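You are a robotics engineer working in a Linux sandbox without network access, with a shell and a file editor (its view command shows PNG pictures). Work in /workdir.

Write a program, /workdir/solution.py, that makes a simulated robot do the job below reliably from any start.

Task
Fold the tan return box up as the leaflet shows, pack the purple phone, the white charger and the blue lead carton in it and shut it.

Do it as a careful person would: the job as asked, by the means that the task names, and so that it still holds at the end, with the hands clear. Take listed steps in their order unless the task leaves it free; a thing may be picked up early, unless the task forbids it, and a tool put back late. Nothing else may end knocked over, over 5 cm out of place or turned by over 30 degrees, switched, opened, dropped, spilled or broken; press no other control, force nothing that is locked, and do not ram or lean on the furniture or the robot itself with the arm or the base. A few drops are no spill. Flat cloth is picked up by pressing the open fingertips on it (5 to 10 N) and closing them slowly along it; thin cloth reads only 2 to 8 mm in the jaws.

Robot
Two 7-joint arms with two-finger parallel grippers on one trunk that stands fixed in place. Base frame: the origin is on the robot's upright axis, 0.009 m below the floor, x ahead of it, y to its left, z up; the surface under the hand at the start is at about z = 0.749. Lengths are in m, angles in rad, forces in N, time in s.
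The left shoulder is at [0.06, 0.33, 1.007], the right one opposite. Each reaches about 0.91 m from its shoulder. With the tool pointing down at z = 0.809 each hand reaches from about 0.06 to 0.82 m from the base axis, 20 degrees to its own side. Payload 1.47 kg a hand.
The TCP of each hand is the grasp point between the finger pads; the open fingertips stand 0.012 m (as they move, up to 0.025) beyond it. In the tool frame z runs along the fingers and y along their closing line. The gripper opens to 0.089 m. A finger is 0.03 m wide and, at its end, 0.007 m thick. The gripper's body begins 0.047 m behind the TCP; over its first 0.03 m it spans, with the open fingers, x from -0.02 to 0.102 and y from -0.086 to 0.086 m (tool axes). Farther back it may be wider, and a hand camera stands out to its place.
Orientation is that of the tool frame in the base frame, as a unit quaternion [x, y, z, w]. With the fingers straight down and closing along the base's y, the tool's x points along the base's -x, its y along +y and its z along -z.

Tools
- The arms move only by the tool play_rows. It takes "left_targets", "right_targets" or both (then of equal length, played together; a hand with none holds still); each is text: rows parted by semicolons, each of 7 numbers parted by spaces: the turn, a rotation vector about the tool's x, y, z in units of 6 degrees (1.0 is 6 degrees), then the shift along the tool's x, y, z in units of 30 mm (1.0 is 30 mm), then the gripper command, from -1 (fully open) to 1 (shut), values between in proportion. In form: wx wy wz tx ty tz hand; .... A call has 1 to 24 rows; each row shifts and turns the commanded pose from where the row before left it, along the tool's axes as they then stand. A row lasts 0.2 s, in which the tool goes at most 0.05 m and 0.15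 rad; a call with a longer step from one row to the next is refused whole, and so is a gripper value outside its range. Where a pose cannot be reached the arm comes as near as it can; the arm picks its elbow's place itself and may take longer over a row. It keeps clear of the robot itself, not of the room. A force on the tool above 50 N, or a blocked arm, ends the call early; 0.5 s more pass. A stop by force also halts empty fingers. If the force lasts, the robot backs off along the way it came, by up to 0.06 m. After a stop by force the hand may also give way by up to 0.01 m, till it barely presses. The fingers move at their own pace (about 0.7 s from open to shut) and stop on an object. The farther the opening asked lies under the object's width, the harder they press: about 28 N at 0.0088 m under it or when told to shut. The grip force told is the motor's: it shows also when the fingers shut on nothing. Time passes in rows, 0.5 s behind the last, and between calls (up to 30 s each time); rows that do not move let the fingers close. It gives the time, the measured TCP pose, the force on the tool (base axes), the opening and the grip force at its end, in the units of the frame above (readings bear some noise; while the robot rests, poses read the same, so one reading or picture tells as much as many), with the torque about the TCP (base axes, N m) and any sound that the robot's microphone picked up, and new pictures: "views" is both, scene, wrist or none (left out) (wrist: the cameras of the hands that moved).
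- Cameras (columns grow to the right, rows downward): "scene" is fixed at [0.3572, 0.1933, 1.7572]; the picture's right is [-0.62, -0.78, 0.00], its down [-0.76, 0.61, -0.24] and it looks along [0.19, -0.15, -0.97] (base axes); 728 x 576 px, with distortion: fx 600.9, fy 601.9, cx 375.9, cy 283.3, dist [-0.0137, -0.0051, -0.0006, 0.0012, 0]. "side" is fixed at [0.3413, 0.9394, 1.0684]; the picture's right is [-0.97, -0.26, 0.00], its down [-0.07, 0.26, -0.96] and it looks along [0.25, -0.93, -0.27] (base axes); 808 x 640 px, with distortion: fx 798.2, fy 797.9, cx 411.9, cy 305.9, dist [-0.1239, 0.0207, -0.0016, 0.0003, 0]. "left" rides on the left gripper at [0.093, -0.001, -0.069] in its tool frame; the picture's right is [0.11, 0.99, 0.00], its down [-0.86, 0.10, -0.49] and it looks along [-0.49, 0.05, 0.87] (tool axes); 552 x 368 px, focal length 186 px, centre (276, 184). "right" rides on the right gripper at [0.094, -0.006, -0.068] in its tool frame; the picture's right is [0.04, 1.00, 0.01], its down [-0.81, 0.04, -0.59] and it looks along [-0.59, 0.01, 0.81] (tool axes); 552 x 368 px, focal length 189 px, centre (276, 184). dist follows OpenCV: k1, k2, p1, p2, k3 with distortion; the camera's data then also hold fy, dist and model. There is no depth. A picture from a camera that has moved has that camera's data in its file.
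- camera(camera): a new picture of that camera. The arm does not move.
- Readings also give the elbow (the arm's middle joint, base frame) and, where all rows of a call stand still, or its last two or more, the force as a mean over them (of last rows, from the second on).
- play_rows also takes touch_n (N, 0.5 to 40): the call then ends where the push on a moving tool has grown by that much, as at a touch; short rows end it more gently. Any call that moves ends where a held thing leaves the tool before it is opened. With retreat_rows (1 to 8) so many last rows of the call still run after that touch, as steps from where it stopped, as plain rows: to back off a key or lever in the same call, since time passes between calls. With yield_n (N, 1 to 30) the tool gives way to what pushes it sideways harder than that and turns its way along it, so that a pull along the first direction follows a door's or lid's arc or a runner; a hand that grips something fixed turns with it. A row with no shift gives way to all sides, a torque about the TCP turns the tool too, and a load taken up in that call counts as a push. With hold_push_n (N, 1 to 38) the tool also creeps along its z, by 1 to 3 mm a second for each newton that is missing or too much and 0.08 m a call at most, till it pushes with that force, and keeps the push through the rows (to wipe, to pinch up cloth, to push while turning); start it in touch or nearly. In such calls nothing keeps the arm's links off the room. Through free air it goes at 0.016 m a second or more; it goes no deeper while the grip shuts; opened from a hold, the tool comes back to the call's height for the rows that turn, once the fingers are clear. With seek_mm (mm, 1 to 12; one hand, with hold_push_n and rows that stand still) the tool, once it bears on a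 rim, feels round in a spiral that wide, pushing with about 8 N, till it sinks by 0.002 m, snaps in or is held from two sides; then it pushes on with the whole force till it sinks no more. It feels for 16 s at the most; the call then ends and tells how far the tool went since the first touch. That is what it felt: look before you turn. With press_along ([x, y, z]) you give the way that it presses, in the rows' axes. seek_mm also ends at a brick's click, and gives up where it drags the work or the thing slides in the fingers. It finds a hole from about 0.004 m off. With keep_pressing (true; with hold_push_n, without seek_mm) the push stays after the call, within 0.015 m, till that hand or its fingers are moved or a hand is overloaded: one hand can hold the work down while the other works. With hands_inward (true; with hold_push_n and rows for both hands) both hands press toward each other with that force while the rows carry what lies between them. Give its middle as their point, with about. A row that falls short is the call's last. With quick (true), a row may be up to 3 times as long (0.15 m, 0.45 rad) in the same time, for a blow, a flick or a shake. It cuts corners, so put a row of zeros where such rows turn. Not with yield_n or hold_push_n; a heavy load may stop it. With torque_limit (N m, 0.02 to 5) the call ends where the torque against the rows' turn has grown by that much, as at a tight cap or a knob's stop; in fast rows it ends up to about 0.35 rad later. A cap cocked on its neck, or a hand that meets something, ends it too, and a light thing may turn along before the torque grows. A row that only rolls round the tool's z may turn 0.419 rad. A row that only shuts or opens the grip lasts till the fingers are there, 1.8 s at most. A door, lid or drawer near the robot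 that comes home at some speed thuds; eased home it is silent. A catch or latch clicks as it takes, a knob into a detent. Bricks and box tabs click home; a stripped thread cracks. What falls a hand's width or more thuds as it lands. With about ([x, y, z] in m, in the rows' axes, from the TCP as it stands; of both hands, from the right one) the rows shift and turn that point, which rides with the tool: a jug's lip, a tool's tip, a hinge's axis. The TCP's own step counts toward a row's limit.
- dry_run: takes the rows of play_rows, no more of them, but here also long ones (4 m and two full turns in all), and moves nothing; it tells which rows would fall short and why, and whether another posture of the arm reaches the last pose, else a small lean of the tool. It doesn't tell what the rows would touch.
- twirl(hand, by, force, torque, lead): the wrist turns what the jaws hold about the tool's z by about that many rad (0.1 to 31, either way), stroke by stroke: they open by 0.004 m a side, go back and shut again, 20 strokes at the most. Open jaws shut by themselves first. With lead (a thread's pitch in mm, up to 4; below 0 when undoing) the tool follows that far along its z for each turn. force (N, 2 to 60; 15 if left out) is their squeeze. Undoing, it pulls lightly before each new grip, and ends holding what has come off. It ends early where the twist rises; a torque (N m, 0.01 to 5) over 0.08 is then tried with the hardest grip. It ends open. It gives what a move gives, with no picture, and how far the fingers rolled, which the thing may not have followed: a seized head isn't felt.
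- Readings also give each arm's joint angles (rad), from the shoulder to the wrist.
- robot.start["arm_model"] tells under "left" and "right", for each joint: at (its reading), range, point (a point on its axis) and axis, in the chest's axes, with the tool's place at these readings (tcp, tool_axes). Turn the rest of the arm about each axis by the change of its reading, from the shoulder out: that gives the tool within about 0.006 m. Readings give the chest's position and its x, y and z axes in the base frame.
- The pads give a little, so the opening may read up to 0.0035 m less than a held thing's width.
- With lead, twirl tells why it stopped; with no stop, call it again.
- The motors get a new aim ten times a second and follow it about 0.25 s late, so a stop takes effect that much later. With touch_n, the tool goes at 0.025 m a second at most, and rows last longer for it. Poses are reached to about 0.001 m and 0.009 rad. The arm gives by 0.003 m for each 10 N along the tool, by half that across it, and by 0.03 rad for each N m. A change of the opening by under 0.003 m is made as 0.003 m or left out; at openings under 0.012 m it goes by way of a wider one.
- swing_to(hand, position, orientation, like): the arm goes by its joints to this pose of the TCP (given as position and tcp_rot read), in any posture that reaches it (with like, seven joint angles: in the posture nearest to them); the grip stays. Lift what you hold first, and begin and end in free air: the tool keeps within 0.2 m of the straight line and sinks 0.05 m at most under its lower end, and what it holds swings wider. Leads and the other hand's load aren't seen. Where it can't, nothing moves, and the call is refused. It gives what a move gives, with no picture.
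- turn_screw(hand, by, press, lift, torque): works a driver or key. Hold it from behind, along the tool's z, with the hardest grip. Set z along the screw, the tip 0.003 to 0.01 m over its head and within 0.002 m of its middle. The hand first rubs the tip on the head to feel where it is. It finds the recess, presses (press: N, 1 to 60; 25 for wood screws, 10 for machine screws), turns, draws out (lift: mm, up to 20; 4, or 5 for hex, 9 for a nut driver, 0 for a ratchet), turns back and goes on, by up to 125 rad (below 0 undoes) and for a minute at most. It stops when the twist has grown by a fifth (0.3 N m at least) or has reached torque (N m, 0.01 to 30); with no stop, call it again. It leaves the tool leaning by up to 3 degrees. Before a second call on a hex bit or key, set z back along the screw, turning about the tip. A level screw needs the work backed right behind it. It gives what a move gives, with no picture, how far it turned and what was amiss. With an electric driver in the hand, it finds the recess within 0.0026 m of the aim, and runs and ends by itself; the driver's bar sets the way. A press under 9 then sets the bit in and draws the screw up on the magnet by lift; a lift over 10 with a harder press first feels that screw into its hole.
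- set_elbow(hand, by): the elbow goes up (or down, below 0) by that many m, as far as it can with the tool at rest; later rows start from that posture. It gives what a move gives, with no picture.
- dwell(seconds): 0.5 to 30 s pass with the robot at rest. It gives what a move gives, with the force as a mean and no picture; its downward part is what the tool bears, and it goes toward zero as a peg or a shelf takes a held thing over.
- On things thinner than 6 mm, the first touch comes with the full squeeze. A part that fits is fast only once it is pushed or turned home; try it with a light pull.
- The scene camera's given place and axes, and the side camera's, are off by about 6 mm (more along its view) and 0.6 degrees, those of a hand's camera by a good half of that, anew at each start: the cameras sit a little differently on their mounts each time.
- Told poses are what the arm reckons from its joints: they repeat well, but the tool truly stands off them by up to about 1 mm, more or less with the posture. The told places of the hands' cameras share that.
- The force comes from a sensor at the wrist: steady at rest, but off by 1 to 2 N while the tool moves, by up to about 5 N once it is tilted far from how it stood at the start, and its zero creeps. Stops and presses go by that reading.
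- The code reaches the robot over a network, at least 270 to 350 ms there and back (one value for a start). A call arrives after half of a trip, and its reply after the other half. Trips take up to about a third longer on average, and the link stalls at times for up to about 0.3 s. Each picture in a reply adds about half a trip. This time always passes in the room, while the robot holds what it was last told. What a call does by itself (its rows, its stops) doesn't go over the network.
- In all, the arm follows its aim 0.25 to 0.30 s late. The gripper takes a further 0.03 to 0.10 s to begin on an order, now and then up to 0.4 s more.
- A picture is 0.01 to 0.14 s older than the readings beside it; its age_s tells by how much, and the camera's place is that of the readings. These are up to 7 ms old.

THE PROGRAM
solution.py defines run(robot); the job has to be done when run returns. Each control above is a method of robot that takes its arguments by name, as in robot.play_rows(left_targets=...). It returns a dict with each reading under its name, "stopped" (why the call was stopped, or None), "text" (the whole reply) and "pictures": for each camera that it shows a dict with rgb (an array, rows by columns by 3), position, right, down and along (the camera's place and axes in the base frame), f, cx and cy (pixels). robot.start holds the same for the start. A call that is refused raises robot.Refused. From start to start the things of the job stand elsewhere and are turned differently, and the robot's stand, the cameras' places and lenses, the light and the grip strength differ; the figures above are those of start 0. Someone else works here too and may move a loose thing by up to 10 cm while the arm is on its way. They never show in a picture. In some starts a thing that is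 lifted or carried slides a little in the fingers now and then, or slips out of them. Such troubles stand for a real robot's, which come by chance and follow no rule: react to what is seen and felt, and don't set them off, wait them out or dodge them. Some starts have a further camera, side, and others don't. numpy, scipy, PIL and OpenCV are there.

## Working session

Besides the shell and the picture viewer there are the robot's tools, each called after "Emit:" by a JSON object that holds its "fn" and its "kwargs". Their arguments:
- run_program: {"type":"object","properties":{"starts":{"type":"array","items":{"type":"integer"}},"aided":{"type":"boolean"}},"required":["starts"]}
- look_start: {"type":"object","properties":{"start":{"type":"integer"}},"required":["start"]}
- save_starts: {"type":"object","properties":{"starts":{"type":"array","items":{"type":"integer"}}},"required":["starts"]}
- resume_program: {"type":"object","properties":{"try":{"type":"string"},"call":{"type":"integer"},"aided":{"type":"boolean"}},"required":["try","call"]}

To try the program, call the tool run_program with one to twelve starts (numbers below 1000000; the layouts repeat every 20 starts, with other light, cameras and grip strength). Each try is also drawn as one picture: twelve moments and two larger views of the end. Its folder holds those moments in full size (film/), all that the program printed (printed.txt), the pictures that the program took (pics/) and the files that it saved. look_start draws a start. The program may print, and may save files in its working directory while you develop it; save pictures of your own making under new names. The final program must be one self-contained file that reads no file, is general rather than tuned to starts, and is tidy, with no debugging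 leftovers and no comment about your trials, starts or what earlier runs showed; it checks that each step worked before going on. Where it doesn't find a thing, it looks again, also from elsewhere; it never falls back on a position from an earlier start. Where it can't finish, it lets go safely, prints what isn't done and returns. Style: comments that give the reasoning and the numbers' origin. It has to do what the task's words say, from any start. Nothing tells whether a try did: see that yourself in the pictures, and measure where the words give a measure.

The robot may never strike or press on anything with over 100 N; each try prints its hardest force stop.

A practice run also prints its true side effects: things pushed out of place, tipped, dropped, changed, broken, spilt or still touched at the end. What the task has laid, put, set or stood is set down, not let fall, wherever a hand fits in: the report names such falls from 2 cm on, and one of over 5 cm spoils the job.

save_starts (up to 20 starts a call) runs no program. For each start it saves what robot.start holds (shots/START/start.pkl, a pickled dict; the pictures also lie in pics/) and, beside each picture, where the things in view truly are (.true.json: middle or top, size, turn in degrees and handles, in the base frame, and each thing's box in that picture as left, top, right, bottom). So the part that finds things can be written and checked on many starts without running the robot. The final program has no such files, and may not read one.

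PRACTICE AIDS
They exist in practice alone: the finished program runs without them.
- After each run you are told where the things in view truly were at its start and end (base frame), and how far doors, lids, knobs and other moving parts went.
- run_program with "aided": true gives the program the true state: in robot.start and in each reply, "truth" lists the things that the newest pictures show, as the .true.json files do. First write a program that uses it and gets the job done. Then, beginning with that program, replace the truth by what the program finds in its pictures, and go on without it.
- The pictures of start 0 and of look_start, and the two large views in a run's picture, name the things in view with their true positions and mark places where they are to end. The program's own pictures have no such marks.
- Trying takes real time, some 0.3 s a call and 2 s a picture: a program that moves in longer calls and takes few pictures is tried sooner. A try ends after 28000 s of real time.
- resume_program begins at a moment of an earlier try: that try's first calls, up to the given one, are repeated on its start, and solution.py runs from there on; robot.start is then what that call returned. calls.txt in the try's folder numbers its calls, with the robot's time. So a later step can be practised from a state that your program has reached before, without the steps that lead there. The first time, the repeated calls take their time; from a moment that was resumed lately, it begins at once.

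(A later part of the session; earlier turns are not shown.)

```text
truly, at the end (base frame, m): tan return box middle [0.626, 0.08, 0.745], turned -9.0 degrees; purple phone middle [0.619, 0.045, 0.75], turned 80.0 degrees; tan return box inside top [0.626, 0.082, 0.746], turned -9.0 degrees; white charger middle [0.675, 0.108, 0.757], turned 171.0 degrees; blue lead carton middle [0.594, 0.126, 0.755], turned -9.0 degrees; tan return box wall top middle [0.614, 0.01, 0.783], turned to 88.2 degrees (shut 90.0, open 0.0); tan return box front wall middle [0.613, 0.007, 0.764], turned to 89.2 degrees (shut 90.0, open 0.0); tan return box lid flap middle [0.615, 0.019, 0.769], turned to 86.1 degrees (shut 90.0, open 0.0); tan return box inner wall middle [0.615, 0.014, 0.764], turned to 90.7 degrees (shut 90.0, open 0.0); tan return box left front ear middle [0.544, 0.022, 0.764], turned to 89.5 degrees (shut 90.0, open 0.0); tan return box right front ear middle [0.684, -0.001, 0.764], turned to 89.5 degrees (shut 90.0, open 0.0); tan return box lid middle [0.627, 0.088, 0.783], turned to 92.8 degrees (shut 90.0, open 0.0); tan return box left lid wing middle [0.539, 0.099, 0.769], turned to 92.4 degrees (shut 90.0, open 0.0); tan return box left side middle [0.533, 0.096, 0.764], turned to 88.8 degrees (shut 90.0, open 0.0); tan return box right lid wing middle [0.713, 0.071, 0.769], turned to 97.4 degrees (shut 90.0, open 0.0); tan return box right side middle [0.719, 0.065, 0.764], turned to 88.9 degrees (shut 90.0, open 0.0)
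truly, parts that move: tan return box left back ear turns from 90 (shut) to 0 (open) degrees: 0 at the start, -72.1 to 148.8 on the way, 89.2 at the end; tan return box left side turns from 90 (shut) to 0 (open) degrees: 0 at the start, 0 to 158.6 on the way, 88.8 at the end; tan return box left lid wing turns from 90 (shut) to 0 (open) degrees: 0 at the start, 0 to 158.6 on the way, 92.4 at the end; tan return box left front ear turns from 90 (shut) to 0 (open) degrees: 0 at the start, -72.2 to 152.6 on the way, 89.5 at the end; tan return box back wall turns from 90 (shut) to 0 (open) degrees: -0 at the start, -0.1 to 90.7 on the way, 86.6 at the end; tan return box lid turns from 90 (shut) to 0 (open) degrees: -0 at the start, -2.4 to 92.9 on the way, 92.8 at the end; tan return box front wall turns from 90 (shut) to 0 (open) degrees: -0 at the start, -0 to 91 on the way, 89.2 at the end; tan return box inner wall turns from 90 (shut) to 0 (open) degrees: 0 at the start, 0 to 107.2 on the way, 90.7 at the end
Trying to pack the carton: the fingers missed the carton.
The box is folded, packed and shut.

start 336: the program ran to its end; ended at 891 s after 407 calls; force stops 0; side effects: none; picture: runs/102_start336/film.png
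truly, at the start (base frame, m): tan return box middle [0.558, 0.252, 0.741], turned -7.0 degrees; purple phone middle [0.594, -0.215, 0.772], turned -79.0 degrees; tan return box inside top [0.558, 0.253, 0.743], turned -7.0 degrees; white charger middle [0.544, -0.172, 0.755], turned -51.0 degrees; blue lead carton middle [0.487, -0.115, 0.754], turned 34.0 degrees; tan return box left side middle [0.445, 0.266, 0.741], turned to 0.0 degrees (shut 90.0, open 0.0); tan return box left front ear middle [0.434, 0.172, 0.741], turned to 0.0 degrees (shut 90.0, open 0.0); tan return box front wall middle [0.546, 0.159, 0.741], turned to -0.0 degrees (shut 90.0, open 0.0); tan return box wall top middle [0.543, 0.137, 0.741], turned to -0.0 degrees (shut 90.0, open 0.0); tan return box left back ear middle [0.457, 0.358, 0.741], turned to 0.0 degrees (shut 90.0, open 0.0); tan return box inner wall middle [0.541, 0.115, 0.741], turned to 0.0 degrees (shut 90.0, open 0.0); red job board middle [0.548, -0.152, 0.752], turned -144.0 degrees; tan return box back wall middle [0.569, 0.344, 0.741], turned to -0.0 degrees (shut 90.0, open 0.0); tan return box right side middle [0.67, 0.238, 0.741], turned to 0.0 degrees (shut 90.0, open 0.0); tan return box right front ear middle [0.658, 0.144, 0.741], turned to 0.0 degrees (shut 90.0, open 0.0); tan return box left lid wing middle [0.478, 0.447, 0.741], turned to 0.0 degrees (shut 90.0, open 0.0)
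truly, at the end (base frame, m): tan return box middle [0.483, 0.142, 0.741], turned 7.0 degrees; purple phone middle [0.488, 0.108, 0.747], turned 97.0 degrees; tan return box inside top [0.482, 0.143, 0.743], turned 7.0 degrees; white charger middle [0.525, 0.18, 0.753], turned 7.0 degrees; blue lead carton middle [0.444, 0.177, 0.752], turned 7.0 degrees; tan return box wall top middle [0.491, 0.071, 0.779], turned to 89.1 degrees (shut 90.0, open 0.0); tan return box front wall middle [0.491, 0.068, 0.76], turned to 89.2 degrees (shut 90.0, open 0.0); tan return box lid flap middle [0.49, 0.079, 0.765], turned to 85.9 degrees (shut 90.0, open 0.0); tan return box inner wall middle [0.49, 0.075, 0.761], turned to 89.9 degrees (shut 90.0, open 0.0); tan return box left front ear middle [0.42, 0.063, 0.76], turned to 89.5 degrees (shut 90.0, open 0.0); tan return box right front ear middle [0.561, 0.079, 0.76], turned to 89.5 degrees (shut 90.0, open 0.0); tan return box lid middle [0.482, 0.149, 0.779], turned to 93.1 degrees (shut 90.0, open 0.0); tan return box left lid wing middle [0.394, 0.136, 0.765], turned to 93.9 degrees (shut 90.0, open 0.0); tan return box right lid wing middle [0.57, 0.157, 0.765], turned to 95.5 degrees (shut 90.0, open 0.0); red job board middle [0.547, -0.152, 0.752], turned -144.0 degrees; tan return box left side middle [0.389, 0.131, 0.76], turned to 88.9 degrees (shut 90.0, open 0.0)
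truly, parts that move: tan return box left side turns from 90 (shut) to 0 (open) degrees: 0 at the start, 0 to 159.1 on the way, 88.9 at the end; tan return box left front ear turns from 90 (shut) to 0 (open) degrees: 0 at the start, -73.9 to 150.1 on the way, 89.5 at the end; tan return box front wall turns from 90 (shut) to 0 (open) degrees: -0 at the start, -0 to 90.8 on the way, 89.2 at the end; tan return box wall top turns from 90 (shut) to 0 (open) degrees: -0 at the start, -0.1 to 98.4 on the way, 89.1 at the end; tan return box left back ear turns from 90 (shut) to 0 (open) degrees: 0 at the start, -73.9 to 148.4 on the way, 89.2 at the end; tan return box inner wall turns from 90 (shut) to 0 (open) degrees: 0 at the start, 0 to 107.4 on the way, 89.9 at the end; tan return box back wall turns from 90 (shut) to 0 (open) degrees: -0 at the start, -0.1 to 90.7 on the way, 86.6 at the end; tan return box right side turns from 90 (shut) to 0 (open) degrees: 0 at the start, 0 to 159.8 on the way, 88.9 at the end
The box is folded, packed and shut.

start 337: the program ran to its end; ended at 891 s after 411 calls; force stops 0; side effects: none; picture: runs/102_start337/film.png
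truly, at the start (base frame, m): tan return box middle [0.573, 0.078, 0.732], turned 9.0 degrees; purple phone middle [0.71, -0.219, 0.764], turned 51.0 degrees; tan return box inside top [0.573, 0.08, 0.734], turned 9.0 degrees; white charger middle [0.69, -0.302, 0.747], turned 80.0 degrees; blue lead carton middle [0.652, -0.396, 0.745], turned 177.0 degrees; tan return box left side middle [0.461, 0.061, 0.732], turned to 0.0 degrees (shut 90.0, open 0.0); tan return box left front ear middle [0.476, -0.032, 0.732], turned to 0.0 degrees (shut 90.0, open 0.0); tan return box left back ear middle [0.448, 0.153, 0.732], turned to 0.0 degrees (shut 90.0, open 0.0); tan return box left lid wing middle [0.443, 0.245, 0.732], turned to 0.0 degrees (shut 90.0, open 0.0); tan return box front wall middle [0.587, -0.014, 0.732], turned to -0.0 degrees (shut 90.0, open 0.0); tan return box back wall middle [0.559, 0.171, 0.732], turned to -0.0 degrees (shut 90.0, open 0.0); tan return box wall top middle [0.591, -0.036, 0.732], turned to -0.0 degrees (shut 90.0, open 0.0); tan return box inner wall middle [0.594, -0.058, 0.732], turned to 0.0 degrees (shut 90.0, open 0.0); red job board middle [0.671, -0.312, 0.743], turned -18.0 degrees; tan return box lid middle [0.546, 0.258, 0.732], turned to -0.0 degrees (shut 90.0, open 0.0)
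truly, at the end (base frame, m): tan return box middle [0.561, 0.015, 0.732], turned -3.0 degrees; purple phone middle [0.557, -0.021, 0.738], turned 86.0 degrees; tan return box inside top [0.561, 0.017, 0.734], turned -3.0 degrees; white charger middle [0.61, 0.049, 0.744], turned -3.0 degrees; blue lead carton middle [0.531, 0.053, 0.742], turned 177.0 degrees; tan return box wall top middle [0.557, -0.055, 0.77], turned to 88.8 degrees (shut 90.0, open 0.0); tan return box front wall middle [0.557, -0.059, 0.751], turned to 89.2 degrees (shut 90.0, open 0.0); tan return box lid flap middle [0.558, -0.047, 0.757], turned to 86.1 degrees (shut 90.0, open 0.0); tan return box inner wall middle [0.557, -0.052, 0.752], turned to 90.1 degrees (shut 90.0, open 0.0); tan return box left front ear middle [0.486, -0.051, 0.751], turned to 89.5 degrees (shut 90.0, open 0.0); tan return box right front ear middle [0.628, -0.06, 0.752], turned to 89.5 degrees (shut 90.0, open 0.0); tan return box lid middle [0.562, 0.023, 0.771], turned to 92.8 degrees (shut 90.0, open 0.0); tan return box left lid wing middle [0.473, 0.025, 0.757], turned to 93.6 degrees (shut 90.0, open 0.0); tan return box left side middle [0.467, 0.021, 0.751], turned to 89.1 degrees (shut 90.0, open 0.0); tan return box right lid wing middle [0.65, 0.015, 0.757], turned to 93.4 degrees (shut 90.0, open 0.0); tan return box right side middle [0.656, 0.01, 0.751], turned to 88.8 degrees (shut 90.0, open 0.0)
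truly, parts that move: tan return box left side turns from 90 (shut) to 0 (open) degrees: 0 at the start, 0 to 159.2 on the way, 89.1 at the end; tan return box left front ear turns from 90 (shut) to 0 (open) degrees: 0 at the start, -74.1 to 147.5 on the way, 89.5 at the end; tan return box left back ear turns from 90 (shut) to 0 (open) degrees: 0 at the start, -74.1 to 148.5 on the way, 89.2 at the end; tan return box left lid wing turns from 90 (shut) to 0 (open) degrees: 0 at the start, 0 to 161.5 on the way, 93.6 at the end; tan return box front wall turns from 90 (shut) to 0 (open) degrees: -0 at the start, -0 to 90.8 on the way, 89.2 at the end; tan return box back wall turns from 90 (shut) to 0 (open) degrees: -0 at the start, -0.1 to 90.7 on the way, 86.6 at the end; tan return box wall top turns from 90 (shut) to 0 (open) degrees: -0 at the start, -0 to 98.3 on the way, 88.8 at the end; tan return box inner wall turns from 90 (shut) to 0 (open) degrees: 0 at the start, 0 to 107.5 on the way, 90.1 at the end
The box is folded, packed and shut.

start 338: the program ran to its end; ended at 956 s after 437 calls; force stops 0; side effects: none; picture: runs/102_start338/film.png
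truly, at the start (base frame, m): tan return box middle [0.558, 0.144, 0.734], turned 57.0 degrees; purple phone middle [0.501, -0.134, 0.766], turned 160.0 degrees; tan return box inside top [0.557, 0.145, 0.736], turned 57.0 degrees; white charger middle [0.564, -0.197, 0.75], turned 18.0 degrees; blue lead carton middle [0.655, -0.21, 0.747], turned -112.0 degrees; tan return box left back ear middle [0.42, 0.099, 0.734], turned to 0.0 degrees (shut 90.0, open 0.0); tan return box back wall middle [0.48, 0.194, 0.734], turned to -0.0 degrees (shut 90.0, open 0.0); tan return box left lid wing middle [0.348, 0.156, 0.734], turned to 0.0 degrees (shut 90.0, open 0.0); tan return box lid middle [0.406, 0.242, 0.734], turned to 0.0 degrees (shut 90.0, open 0.0); tan return box left side middle [0.497, 0.049, 0.734], turned to 0.0 degrees (shut 90.0, open 0.0); tan return box lid flap middle [0.335, 0.287, 0.734], turned to 0.0 degrees (shut 90.0, open 0.0); tan return box right back ear middle [0.541, 0.289, 0.734], turned to 0.0 degrees (shut 90.0, open 0.0); tan return box right lid wing middle [0.459, 0.33, 0.734], turned to 0.0 degrees (shut 90.0, open 0.0); red job board middle [0.577, -0.179, 0.745], turned 59.0 degrees; tan return box right side middle [0.619, 0.239, 0.734], turned to 0.0 degrees (shut 90.0, open 0.0); tan return box front wall middle [0.637, 0.094, 0.734], turned to -0.0 degrees (shut 90.0, open 0.0)
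truly, at the end (base frame, m): tan return box middle [0.488, 0.105, 0.734], turned 12.0 degrees; purple phone middle [0.495, 0.07, 0.74], turned 102.0 degrees; tan return box inside top [0.488, 0.106, 0.736], turned 12.0 degrees; white charger middle [0.525, 0.149, 0.748], turned 12.0 degrees; blue lead carton middle [0.448, 0.136, 0.744], turned -168.0 degrees; tan return box wall top middle [0.503, 0.035, 0.773], turned to 88.9 degrees (shut 90.0, open 0.0); tan return box front wall middle [0.504, 0.032, 0.754], turned to 89.2 degrees (shut 90.0, open 0.0); tan return box lid flap middle [0.502, 0.043, 0.759], turned to 86.2 degrees (shut 90.0, open 0.0); tan return box inner wall middle [0.502, 0.039, 0.754], turned to 90.1 degrees (shut 90.0, open 0.0); tan return box left front ear middle [0.434, 0.02, 0.754], turned to 89.5 degrees (shut 90.0, open 0.0); tan return box right front ear middle [0.573, 0.051, 0.754], turned to 89.5 degrees (shut 90.0, open 0.0); tan return box lid middle [0.487, 0.112, 0.773], turned to 92.8 degrees (shut 90.0, open 0.0); red job board middle [0.577, -0.179, 0.745], turned 59.0 degrees; tan return box left lid wing middle [0.401, 0.09, 0.759], turned to 96.2 degrees (shut 90.0, open 0.0); tan return box right lid wing middle [0.573, 0.128, 0.759], turned to 97.0 degrees (shut 90.0, open 0.0); tan return box left side middle [0.396, 0.085, 0.754], turned to 88.8 degrees (shut 90.0, open 0.0)
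truly, parts that move: tan return box left back ear turns from 90 (shut) to 0 (open) degrees: 0 at the start, -74.4 to 143 on the way, 89.2 at the end; tan return box back wall turns from 90 (shut) to 0 (open) degrees: -0 at the start, -0.1 to 90.7 on the way, 86.6 at the end; tan return box left lid wing turns from 90 (shut) to 0 (open) degrees: 0 at the start, 0 to 166.5 on the way, 96.2 at the end; tan return box lid turns from 90 (shut) to 0 (open) degrees: 0 at the start, -0.5 to 92.9 on the way, 92.8 at the end; tan return box left side turns from 90 (shut) to 0 (open) degrees: 0 at the start, 0 to 159.3 on the way, 88.8 at the end; tan return box lid flap turns from 90 (shut) to 0 (open) degrees: 0 at the start, -22.3 to 100.9 on the way, 86.2 at the end; tan return box right back ear turns from 90 (shut) to 0 (open) degrees: 0 at the start, -75.5 to 147.5 on the way, 89.2 at the end; tan return box right lid wing turns from 90 (shut) to 0 (open) degrees: 0 at the start, 0 to 167.1 on the way, 97 at the end
Trying to pack the charger: stopped in row 4 (right hand): the held thing left the tool; the commanded pose is now the measured one.
The box is folded, packed and shut.

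start 339: the program ran to its end; ended at 910 s after 425 calls; force stops 0; side effects: none; picture: runs/102_start339/film.png
truly, at the start (base frame, m): tan return box middle [0.678, 0.039, 0.746], turned 40.0 degrees; purple phone middle [0.598, -0.26, 0.779], turned -166.0 degrees; tan return box inside top [0.677, 0.04, 0.748], turned 40.0 degrees; white charger middle [0.659, -0.258, 0.762], turned 0.0 degrees; blue lead carton middle [0.737, -0.24, 0.76], turned -175.0 degrees; tan return box left lid wing middle [0.48, 0.112, 0.746], turned to 0.0 degrees (shut 90.0, open 0.0); tan return box left back ear middle [0.532, 0.036, 0.746], turned to 0.0 degrees (shut 90.0, open 0.0); tan return box lid middle [0.561, 0.177, 0.746], turned to -0.0 degrees (shut 90.0, open 0.0); tan return box lid flap middle [0.507, 0.241, 0.746], turned to 0.0 degrees (shut 90.0, open 0.0); tan return box back wall middle [0.618, 0.11, 0.746], turned to -0.0 degrees (shut 90.0, open 0.0); tan return box left side middle [0.592, -0.034, 0.746], turned to 0.0 degrees (shut 90.0, open 0.0); tan return box right lid wing middle [0.639, 0.246, 0.746], turned to 0.0 degrees (shut 90.0, open 0.0); tan return box right back ear middle [0.705, 0.182, 0.746], turned to 0.0 degrees (shut 90.0, open 0.0); red job board middle [0.68, -0.244, 0.757], turned 107.0 degrees; tan return box left front ear middle [0.653, -0.106, 0.746], turned to 0.0 degrees (shut 90.0, open 0.0); tan return box right side middle [0.765, 0.112, 0.746], turned to 0.0 degrees (shut 90.0, open 0.0)
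truly, at the end (base frame, m): tan return box middle [0.649, 0.076, 0.746], turned -2.0 degrees; purple phone middle [0.646, 0.04, 0.752], turned 88.0 degrees; tan return box inside top [0.649, 0.078, 0.748], turned -2.0 degrees; white charger middle [0.695, 0.113, 0.759], turned -1.0 degrees; blue lead carton middle [0.614, 0.117, 0.757], turned 179.0 degrees; tan return box wall top middle [0.647, 0.005, 0.784], turned to 84.7 degrees (shut 90.0, open 0.0); tan return box front wall middle [0.647, 0.002, 0.765], turned to 89.2 degrees (shut 90.0, open 0.0); tan return box lid flap middle [0.647, 0.013, 0.771], turned to 86.3 degrees (shut 90.0, open 0.0); tan return box inner wall middle [0.647, 0.009, 0.766], turned to 94.2 degrees (shut 90.0, open 0.0); tan return box left front ear middle [0.576, 0.007, 0.765], turned to 89.5 degrees (shut 90.0, open 0.0); tan return box right front ear middle [0.718, 0.003, 0.765], turned to 89.5 degrees (shut 90.0, open 0.0); tan return box lid middle [0.649, 0.083, 0.785], turned to 92.7 degrees (shut 90.0, open 0.0); tan return box left lid wing middle [0.561, 0.083, 0.771], turned to 97.8 degrees (shut 90.0, open 0.0); tan return box left side middle [0.555, 0.079, 0.765], turned to 88.8 degrees (shut 90.0, open 0.0); tan return box right lid wing middle [0.738, 0.078, 0.771], turned to 93.1 degrees (shut 90.0, open 0.0); tan return box right side middle [0.743, 0.073, 0.765], turned to 88.8 degrees (shut 90.0, open 0.0)
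truly, parts that move: tan return box left lid wing turns from 90 (shut) to 0 (open) degrees: 0 at the start, -0.3 to 169.2 on the way, 97.8 at the end; tan return box left back ear turns from 90 (shut) to 0 (open) degrees: 0 at the start, -73.7 to 149.5 on the way, 89.2 at the end; tan return box lid turns from 90 (shut) to 0 (open) degrees: -0 at the start, -2.6 to 92.8 on the way, 92.7 at the end; tan return box lid flap turns from 90 (shut) to 0 (open) degrees: 0 at the start, -22.7 to 101.2 on the way, 86.3 at the end; tan return box back wall turns from 90 (shut) to 0 (open) degrees: -0 at the start, -0.1 to 90.7 on the way, 86.6 at the end; tan return box left side turns from 90 (shut) to 0 (open) degrees: 0 at the start, 0 to 159.1 on the way, 88.8 at the end; tan return box right lid wing turns from 90 (shut) to 0 (open) degrees: 0 at the start, 0 to 161 on the way, 93.1 at the end; tan return box right back ear turns from 90 (shut) to 0 (open) degrees: 0 at the start, -74.7 to 148.5 on the way, 89.2 at the end
The box is folded, packed and shut.
```

```bash
cd /workdir && sed -n 1,420p solution.py
```

```text
"""Fold the return box, pack the phone, the charger and the lead carton, shut it.

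One hand holds the card down while the other folds.  Folded card springs back
to about 0.57 of the largest angle that it was bent to, so whatever has to stand
by itself (sides, ears, wings) is first bent far past the right angle.

Lengths are in mm, angles in degrees and forces in N.  Most places are given in
the box's frame: its origin lies on the table under the middle of the box's
bottom, u runs to the box's right side, v toward its lid and z up.
"""
import itertools
import re
from collections import namedtuple
from contextlib import suppress
from functools import partial

import cv2
import numpy as np
from scipy.optimize import least_squares
from scipy.spatial.transform import Rotation

# ---------------------------------------------------------------- geometry

X, Y, Z = np.eye(3)
LEFT, RIGHT = HANDS = ('left', 'right')


class Trouble(Exception):
    """A step didn't come out as it should."""


def vec(*numbers):
    return np.array(numbers, float)


def cos(angle):
    return np.cos(np.radians(angle))


def sin(angle):
    return np.sin(np.radians(angle))


def norm(v):
    return np.linalg.norm(v, axis=-1)


def wrap(angle, period=360):
    return (angle + period / 2) % period - period / 2


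def heading(azimuth):
    return vec(cos(azimuth), sin(azimuth), 0)


def azimuth(v):
    return np.degrees(np.arctan2(v[1], v[0]))


def turn(rotation_vector):
    return Rotation.from_rotvec(np.radians(rotation_vector)).as_matrix()


def turn_vector(matrix):
    return np.degrees(Rotation.from_matrix(matrix).as_rotvec())


def tool(camera, lean=0, toward=0):
    """Tool axes: fingers down, the camera's side at azimuth `camera`, and then
    the wrist leant by `lean` toward azimuth `toward`."""
    return turn(lean * heading(toward + 90)) @ turn(camera * Z) @ np.diag([1., -1, -1])


def rectangle(length, width):
    return vec((-1, -1, 0), (1, -1, 0), (1, 1, 0), (-1, 1, 0)) * (length / 2, width / 2, 0)


def perimeter(corners, count):
    return np.concatenate([np.linspace(a, b, count) for a, b in zip(corners, np.roll(corners, 1, 0))])


class Frame:
    """A level frame in the robot's base frame."""

    def __init__(self, x=0., y=0., z=0., yaw=0.):
        self.origin, self.yaw, self.axes = vec(x, y, z), yaw, turn(yaw * Z)

    def to_base(self, points):
        return np.asarray(points, float) @ self.axes.T + self.origin

    def from_base(self, points):
        return (np.asarray(points, float) - self.origin) @ self.axes

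    def moved(self, u=0., v=0., z=0., yaw=0.):
        return Frame(*self.to_base((u, v, z)), self.yaw + yaw)


class Prism:
    """A convex outline drawn out along z, then turned by `axes` and shifted."""

    def __init__(self, outline, height, axes, shift):
        low = np.c_[np.asarray(outline, float), np.zeros(len(outline))]
        out = np.cross(np.roll(low, -1, 0) - low, Z)
        out *= np.sign(((low - low.mean(0)) * out).sum(1))[:, None] / norm(out)[:, None]
        self.low, self.high = low @ axes.T + shift, (low + height * Z) @ axes.T + shift
        self.normals = np.vstack([out, -Z, Z]) @ axes.T
        self.offsets = (self.normals * np.vstack([self.low, self.low[0], self.high[0]])).sum(1)

    def depth(self, eye, rays):
        """How far each ray goes from its eye till it meets the prism (inf: never)."""
        rate = rays @ self.normals.T
        cut = (self.offsets - eye @ self.normals.T) / np.where(rate == 0, 1e-12, rate)
        near = np.where(rate < 0, cut, 0).max(-1)
        return np.where(near < np.where(rate >= 0, cut, np.inf).min(-1), near, np.inf)

    def contour(self, eye, spacing):
        """Points on the rim as seen from the eye, each with the rim's direction
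        there and a direction that leads off the prism across the line of sight."""
        n = len(self.low)
        faces_eye = self.normals @ eye > self.offsets
        middle = (self.low.mean(0) + self.high.mean(0)) / 2
        found = [np.zeros((0, 3, 3))]
        for i in range(n):
            j = (i + 1) % n
            for a, b, other in ((self.low[i], self.low[j], n), (self.high[i], self.high[j], n + 1),
                                (self.low[j], self.high[j], j)):
                count = int(norm(b - a) / spacing)
                if count and faces_eye[i] != faces_eye[other]:
                    out = np.cross(b - a, a - eye)
                    out *= np.sign(out @ (a - middle)) / norm(out)
                    points = a + np.outer((np.arange(count) + .5) / count, b - a)
                    found.append(np.stack(np.broadcast_arrays(points, (b - a) / norm(b - a), out), 1))
        return np.concatenate(found)


# ---------------------------------------------------------------- the blank

CARD = 2.8          # thickness of the corrugated card; creases turn about its middle
BOARD_HEIGHT = 6    # of the red board that the three things lie on


def band(half_a, v_a, half_b, v_b):
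    return [(-half_a, v_a), (half_a, v_a), (half_b, v_b), (-half_b, v_b)]


# The die-cut pattern as measured on the flat blank.  For each panel: the panel
# that it hangs on, a point of the crease, the azimuth in which it leaves the
# crease, and its outline.
PANELS = {
    'bottom': (None, (0, 0), 0, band(94, -74.1, 94, 74.1)),
    'front wall': ('bottom', (0, -74.1), -90, band(95, -74.1, 95, -112.2)),
    'wall top': ('front wall', (0, -112.2), -90, band(90.5, -112.2, 90.5, -118.9)),
    'inner wall': ('wall top', (0, -118.9), -90, band(90.5, -118.9, 88, -155.2)),
    'back wall': ('bottom', (0, 74.1), 90, band(91.5, 74.1, 91.5, 112.1)),
    'lid': ('back wall', (0, 112.1), 90, band(89.5, 112.1, 89.5, 249.9)),
    'flap': ('lid', (0, 249.9), 90, band(84, 249.9, 73, 279.6)),
}
SIDES = {'right': 1, 'left': -1}
for _side, _sign in SIDES.items():
    for _name, _parent, _crease, _out, _outline in (
            ('side', 'bottom', (94, 0), 0, [(94, -70.8), (132, -70.8), (132, 70.8), (94, 70.8)]),
            ('back ear', _side + ' side', (94, 70.8), 90,
             [(97, 70.8), (130, 70.8), (130, 97), (120, 115.8), (97, 115.8)]),
            ('front ear', _side + ' side', (94, -70.8), -90,
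             [(97, -70.8), (130, -70.8), (130, -101), (120, -119.6), (97, -119.6)]),
            ('tab', 'inner wall', (0, -155.2), -90, [(34, -155.2), (69, -155.2), (67, -158), (36, -158)]),
            ('wing', 'lid', (89.5, 0), 0,
             [(89.5, 118), (94, 119), (107, 130), (119, 151.6), (119, 232), (89.5, 242)])):
        PANELS[f'{_side} {_name}'] = (_parent, (_sign * _crease[0], _crease[1]), 90 + _sign * (_out - 90),
                                      [(_sign * u, v) for u, v in _outline])


def place_panels(frame, angles):
    """Each panel's turn and shift from the flat pattern into the base frame, with
    the creases bent by `angles` (left out: flat)."""
    placed = {}
    for name, (parent, crease, out, _) in PANELS.items():
        axes, shift = placed[name] = placed.get(parent, (frame.axes, frame.origin))
        if name in angles:
            pivot, bent = vec(*crease, CARD / 2), axes @ turn(angles[name] * heading(out - 90))
            placed[name] = bent, shift + axes @ pivot - bent @ pivot
    return placed


def box_prisms(frame, angles):
    return {name: Prism(PANELS[name][3], CARD, *placing) for name, placing in place_panels(frame, angles).items()}


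# ---------------------------------------------------------------- seeing the box

def ramp(x, zero, one):
    return np.clip((x - zero) / (one - zero), 0, 1)


def colour_cast(rgb):
    """The camera's tint: table, walls and robot are grey and fill most of a picture."""
    pixels = cv2.blur(rgb, (5, 5))[::3, ::3].reshape(-1, 3).astype(float)
    pixels = pixels[(pixels.min(1) > 45) & (pixels.max(1) < 248)]
    tints = np.log(pixels[:, [0, 2]] / pixels[:, [1]])
    tints = tints[tints[:, 0] - tints[:, 1] < np.percentile(tints[:, 0] - tints[:, 1], 20) + .2]
    mode = tints[np.argmin(norm(tints - np.median(tints, 0)))]
    for radius in (.15, .1, .06, .06):
        mode = tints[norm(tints - mode) < radius].mean(0)
    return np.exp([mode[0], 0, mode[1]]).astype(np.float32)


class View:
    """A picture with its camera's geometry and the tint taken out."""

    def __init__(self, picture, cast, mount=np.zeros(6), blockers=()):
        self.rgb, self.blockers = picture['rgb'].astype(np.float32) / cast, list(blockers)
        self.focus = vec(picture['f'], picture.get('fy', picture['f']))
        self.centre = vec(picture['cx'], picture['cy'])
        self.dist = vec(*picture.get('dist', np.zeros(5)))
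        self.told_eye = 1000 * vec(*picture['position'])
        self.told_axes = np.array([picture[k] for k in ('right', 'down', 'along')], float).T
        self.remount(mount)
        red, green, blue = cv2.split(cv2.GaussianBlur(self.rgb, (0, 0), .7) + 4)
        self.grey = (red + green + blue) / 3
        self.warm, self.yellow = np.log(red / green), np.log(green / blue)
        # Against grey, the card's (warm, yellow) is about (0.15, 0.24), the board's
        # (0.7, 0.08); the floor is brown too, but far darker.
        along, across = .53 * self.warm + .85 * self.yellow, .85 * self.warm - .53 * self.yellow
        self.white = np.percentile(self.grey, 80)
        self.lit = ramp(self.grey / self.white, .22, .32)
        self.tan = ramp(along, .06, .24) * ramp(abs(across) - .15 * along, .14, .06) * self.lit
        self.red = ramp(self.warm, .3, .5) * ramp(abs(self.yellow - .08), .4, .25) * ramp(across, .15, .3)

    def remount(self, mount):
        """Correct the told camera by a shift and a turn in its own axes."""
        self.eye = self.told_eye + self.told_axes @ mount[:3]
        self.axes = self.told_axes @ turn(mount[3:])

    def distort(self, x, y):
        k1, k2, p1, p2, k3 = self.dist
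        r = np.minimum(x * x + y * y, 2)
        gain = 1 + r * (k1 + r * (k2 + r * k3))
        return np.stack([x * gain + 2 * p1 * x * y + p2 * (r + 2 * x * x),
                         y * gain + 2 * p2 * x * y + p1 * (r + 2 * y * y)], -1)

    def project(self, points):
        local = (points - self.eye) @ self.axes
        depth = np.maximum(local[..., 2], 1)
        return self.centre + self.focus * self.distort(local[..., 0] / depth, local[..., 1] / depth)

    def rays(self, pixels):
        wanted = (pixels - self.centre) / self.focus
        flat = wanted.copy()
        for _ in range(4):
            flat += wanted - self.distort(flat[..., 0], flat[..., 1])
        rays = np.concatenate([flat, np.ones_like(flat[..., :1])], -1) @ self.axes.T
        return rays / norm(rays)[..., None]

    def shows(self, pixels, margin=0):
        return ((pixels >= margin) & (pixels <= vec(*self.grey.shape[::-1]) - 1 - margin)).all(-1)

    def rim(self, contour):
        """A contour's pixels and its outward normals in the picture."""
        pixels = self.project(contour[:, 0])
        normals = (self.project(contour[:, 0] + contour[:, 1]) - pixels)[:, ::-1] * (1, -1)
        side = np.sign(((self.project(contour[:, 0] + contour[:, 2]) - pixels) * normals).sum(1))
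        return pixels, normals * (side / np.maximum(norm(normals), 1e-9))[:, None]


def sample(image, pixels):
    """The image at a 2-D array of pixel places; 0 outside."""
    pixels = np.clip(pixels, -9, 9999).astype(np.float32)
    return cv2.remap(image.astype(np.float32), pixels[..., 0], pixels[..., 1], cv2.INTER_LINEAR)


def across(image, pixels, normals, steps):
    """Profiles of the image along the normals."""
    return sample(image, pixels[:, None] + steps[..., None] * normals[:, None])


def plane(us, vs, z=0.):
    return np.stack(np.broadcast_arrays(us[:, None], vs[None, :], z), -1).astype(float)


def sharpen(view, pixels, normals):
    """Move edge points to the middle of the colour step that lies within 2 pixels."""
    steps = np.arange(-2.25, 2.3, .5)
    for _ in range(2):
        weight = (np.diff(across(view.rgb, pixels, normals, steps), axis=1) ** 2).sum(2) + 1e-6
        pixels = pixels + normals * (weight @ (steps[1:] - .25) / weight.sum(1))[:, None]
    return pixels


def covered(view, prisms, rays):
    return np.any([np.isfinite(prism.depth(view.eye, rays)) for prism in prisms], 0)


class Match:
    """Points of the box's outline, paired with the card's edge as sought `reach` mm round them."""

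    def __init__(self, view, frame, angles, reach):
        prisms = box_prisms(frame, angles)
        contours = [prism.contour(view.eye, 4) for prism in prisms.values()]
        contour, panel = np.concatenate(contours), np.repeat(range(len(PANELS)), [len(c) for c in contours])
        pixels, normals = view.rim(contour)
        probes = view.rays(pixels[:, None] + vec(1, 4)[:, None] * normals[:, None])
        # Where the black fingers or the other hand cover the card, no edge is expected.
        expected = (view.shows(pixels, 6) & ~covered(view, [*prisms.values(), *view.blockers], probes).any(1)
                    & (across(view.lit, pixels, normals, vec(-3)[None])[:, 0] > .5))
        span = np.clip(reach * view.focus[0] / abs((contour[:, :1] - view.eye) @ view.axes[:, 2]), 2.5, 30)
        steps = np.arange(-33., 34)
        drop = cv2.filter2D(across(view.tan, pixels, normals, steps), -1, vec(1, 1, 1, 0, -1, -1, -1)[None] / 3)
        drop *= (abs(steps) <= span) * (1 - .25 * abs(steps) / span)
        edge = sharpen(view, pixels + steps[drop.argmax(1), None] * normals, normals)
        found = expected & (drop.max(1) > .4) & view.shows(edge, 5)
        self.view, self.expected, self.panel = view, expected.sum(), panel[found]
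        self.edge, self.normals = edge[found], normals[found]
        axes, shifts = self.placings(place_panels(frame, angles))
        self.flat = np.einsum('nij,ni->nj', axes, contour[found, 0] - shifts)

    def placings(self, placed):
        return [np.array(part)[self.panel] for part in zip(*placed.values())]

    def misfit(self, placed):
        """In pixels, with the panels placed so."""
        axes, shifts = self.placings(placed)
        points = np.einsum('nij,nj->ni', axes, self.flat) + shifts
        return ((self.view.project(points) - self.edge) * self.normals).sum(1)


def fit_box(views, frame, angles, loose=(), reach=12, free_z=False):
    """Fit the box's place and its bent creases to its outline; None where the outline
    doesn't bear them out.  Creases not in `loose` are known to about a degree."""
    stiffness = np.r_[[.02] * 4, [.12 if name in loose else .7 for name in angles]]
    state = np.zeros(len(stiffness))

    def box(state):
        return frame.moved(*state[:4] * (1, 1, free_z, 1)), dict(zip(angles, state[4:] + list(angles.values())))

    def errors(state, matches):
        placed = place_panels(*box(state))
        return np.concatenate([match.misfit(placed) for match in matches] + [stiffness * state])

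    for span in (reach, reach / 2, 3, 3):
        matches = [Match(view, *box(state), span) for view in views]
        state = least_squares(errors, state, loss='cauchy', f_scale=max(.7, span / 4), max_nfev=12, args=(matches,)).x
    rest = errors(state, matches)
    good = abs(rest) < (3 if free_z else 1.5)
    # Edges that all run one way would agree with a box that has slid along them.
    slopes = np.array([errors(state + step, matches) - rest for step in np.eye(len(state))[[0, 1, 3]]])[:, good]
    doubt = np.sqrt(np.diag(np.linalg.inv(slopes @ slopes.T + 1e-6 * np.eye(3))))
    if good.sum() < max(30, .45 * sum(match.expected for match in matches)) or doubt.max() > .8:
        return None
    return box(state)


def likeliest(views, frame, choices):
    """Of several sets of angles, the one whose shape covers most card and least else.
    Where the views can't tell them apart, the first wins."""
    scores = 6 * np.eye(len(choices))[0]
    for view in views:
        pixels = plane(*[np.arange(0, count, 3) for count in view.grey.shape[::-1]])[..., :2]
        rays, covers = view.rays(pixels), {}
        # In a picture's lower half, black may be a finger in front of card; above, it is the floor.
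        floor = sample(ramp(view.grey / view.white, .22, .16), pixels) * (pixels[..., 1] < view.centre[1])
        evidence = (sample(view.tan - view.lit / 2, pixels) - floor / 2) * ~covered(view, view.blockers, rays)
        for k, angles in enumerate(choices):
            prisms = {prism.low.tobytes(): prism for prism in box_prisms(frame, angles).values()}
            covers.update({key: covered(view, [prisms[key]], rays) for key in prisms.keys() - covers.keys()})
            scores[k] += evidence[np.any([covers[key] for key in prisms], 0)].sum()
    return choices[scores.argmax()]


def search_box(views, frame, angles, reach):
    """Seek the box within `reach` of the frame, turned any way, by its tan shape."""
    cell, half = 5, 340
    steps = np.arange(-half, half + 1, cell)
    wide = np.arange(-half - reach, half + reach + 1, cell)
    prisms, pairs = box_prisms(frame, angles).values(), []
    for view in views:
        shape = covered(view, prisms, frame.to_base(plane(steps, steps)) - view.eye).astype(np.float32)
        pixels = view.project(frame.to_base(plane(wide, wide)))
        pairs.append((sample(view.tan - .3 * view.lit, pixels), 2 * shape - cv2.dilate(shape, np.ones((13, 13)))))
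    best = -np.inf, frame
    for yaw in range(-180, 180, 3):
        spin = cv2.getRotationMatrix2D((half / cell, half / cell), yaw, 1)
        score = sum(cv2.matchTemplate(seen, cv2.warpAffine(shape, spin, shape.shape), cv2.TM_CCORR)
                    for seen, shape in pairs)
        if score.max() > best[0]:
            u, v = cell * vec(*np.unravel_index(score.argmax(), score.shape)) - reach
            best = score.max(), frame.moved(u, v, 0, yaw)
    return best[1]


def calibrate(views, frame):
    """Find how both hand cameras truly sit, from views of the flat blank.

    The told mounts are off by about 4 mm and 0.35 degrees, more than the folds
    allow.  The blank's size and the table's felt height fix a camera's height
    and tilt, views from far apart its turn, and views with the hand turned
    round its shift.
    """
    spread = np.tile(vec(4, 4, 4, .35, .35, .35), 2)
    state = np.zeros(15)

    def apply(state):
        for hand, mount in zip(HANDS, state[3:].reshape(2, 6)):
            for view in views[hand]:
                view.remount(mount)
        return frame.moved(*state[:2], 0, state[2])

    def errors(state, matches):
        placed = place_panels(apply(state), {})
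        return np.concatenate([match.misfit(placed) for match in matches] + [state[3:] / spread])

    for span in (14, 7, 3, 3):
        matches = [Match(view, apply(state), {}, span) for view in views[LEFT] + views[RIGHT]]
        state = least_squares(errors, state, loss='soft_l1', f_scale=span / 8, args=(matches,)).x
    if (abs(errors(state, matches)) < 1.2).sum() < .5 * sum(match.expected for match in matches):
        raise Trouble("the hand cameras' views of the blank don't agree")
    return dict(zip(HANDS, state[3:].reshape(2, 6))), apply(state)


def find_table_edge(views, box):
    """A frame on the table's near edge, x into the table: the line before the
```

View /workdir/runs/102_start338/film.png

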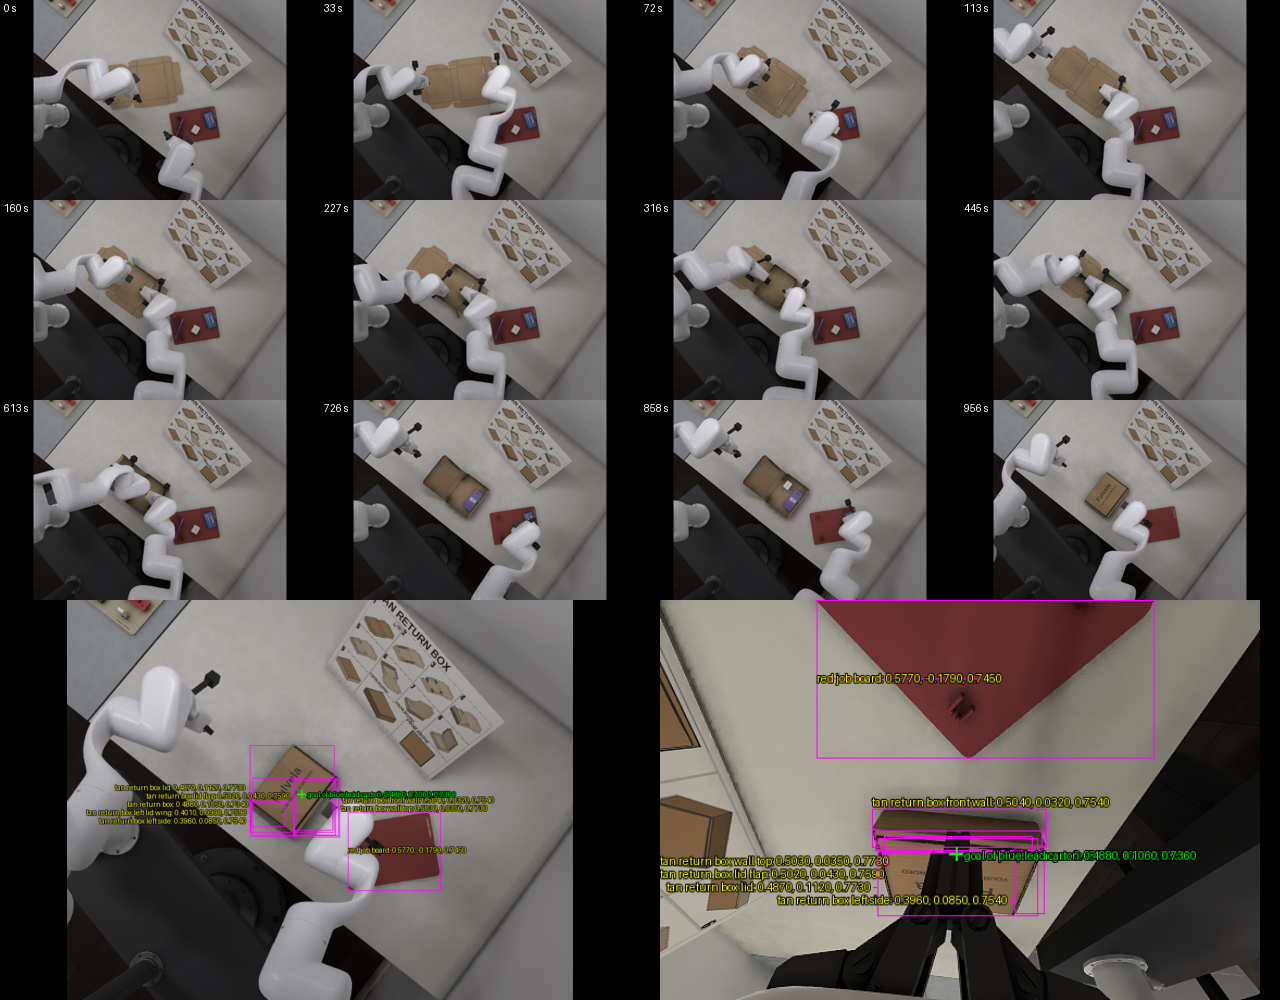

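View /workdir/runs/102_start339/film.png

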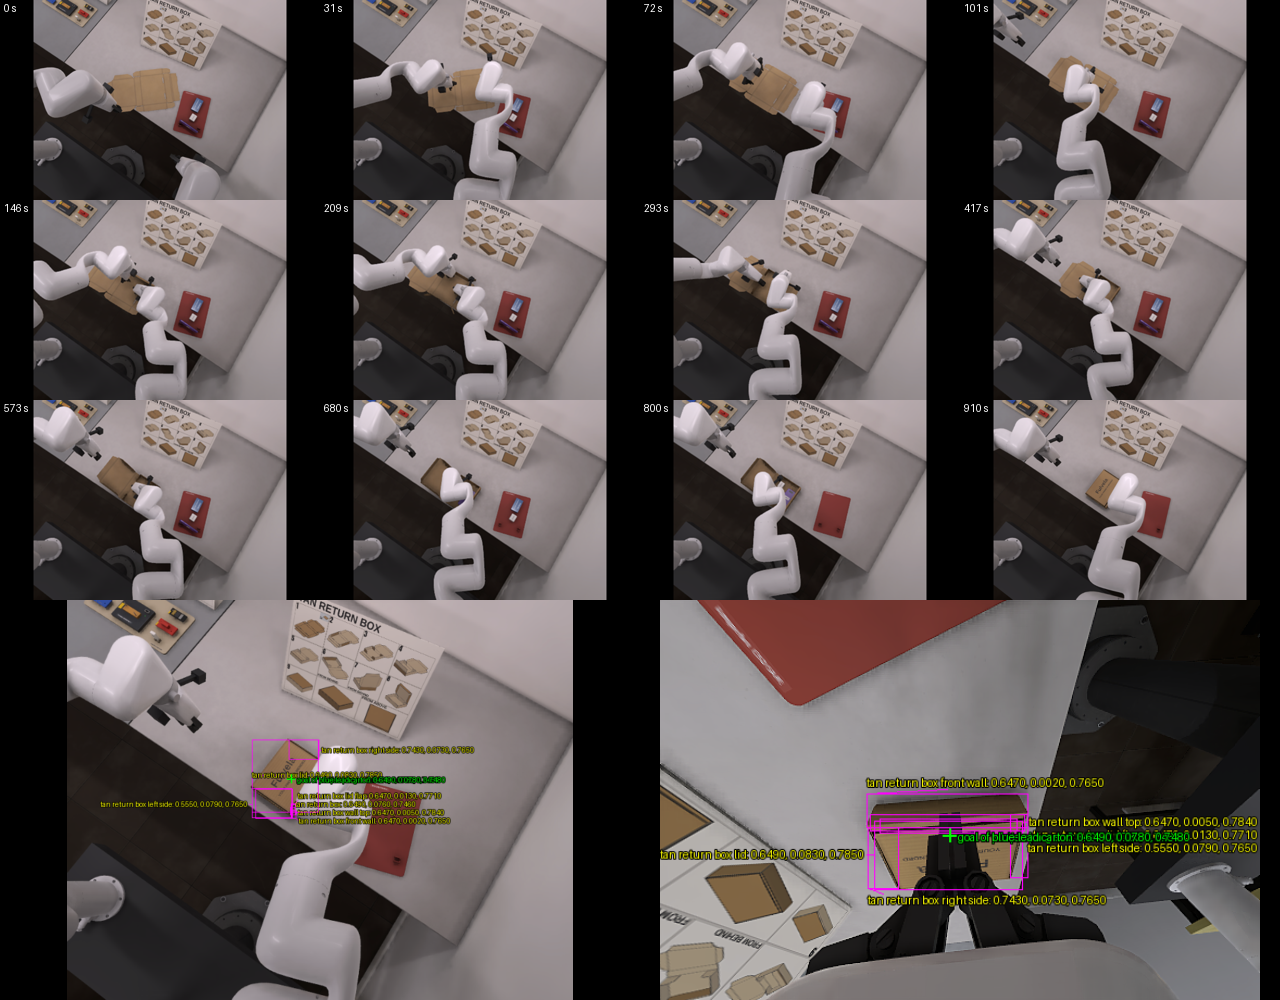

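```bash
cd /workdir && for s in 330 331 332 333 334 335 336 337 338 339; do echo "== $s: $(grep -ci click runs/102_start$s/calls.txt) click lines, $(grep -ci thud runs/102_start$s/calls.txt) thud lines"; cat runs/102_start$s/printed.txt; done; ls runs/102_start338; sed -n 1,3p runs/102_start338/calls.txt | cut -c1-300
```

```text
== 330: 0 click lines, 0 thud lines
The box is folded, packed and shut.
== 331: 0 click lines, 0 thud lines
The box is folded, packed and shut.
== 332: 0 click lines, 0 thud lines
Trying to fold the right side up: stopped in row 1 (right hand): the force on the tool passed its limit at 50 N (the readings are from after the stop); the commanded pose is now the measured one.
The box is folded, packed and shut.
== 333: 0 click lines, 0 thud lines
Trying to pack the charger: the fingers missed the charger.
The box is folded, packed and shut.
== 334: 0 click lines, 0 thud lines
The box is folded, packed and shut.
== 335: 0 click lines, 0 thud lines
Trying to pack the carton: the fingers missed the carton.
The box is folded, packed and shut.
== 336: 0 click lines, 0 thud lines
The box is folded, packed and shut.
== 337: 0 click lines, 0 thud lines
The box is folded, packed and shut.
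== 338: 0 click lines, 0 thud lines
Trying to pack the charger: stopped in row 4 (right hand): the held thing left the tool; the commanded pose is now the measured one.
The box is folded, packed and shut.
== 339: 0 click lines, 0 thud lines
The box is folded, packed and shut.
calls.txt
film
film.png
pics
printed.txt
solution.py
1 1.0 s play_rows
2 1.4 s camera
3 1.9 s camera
```

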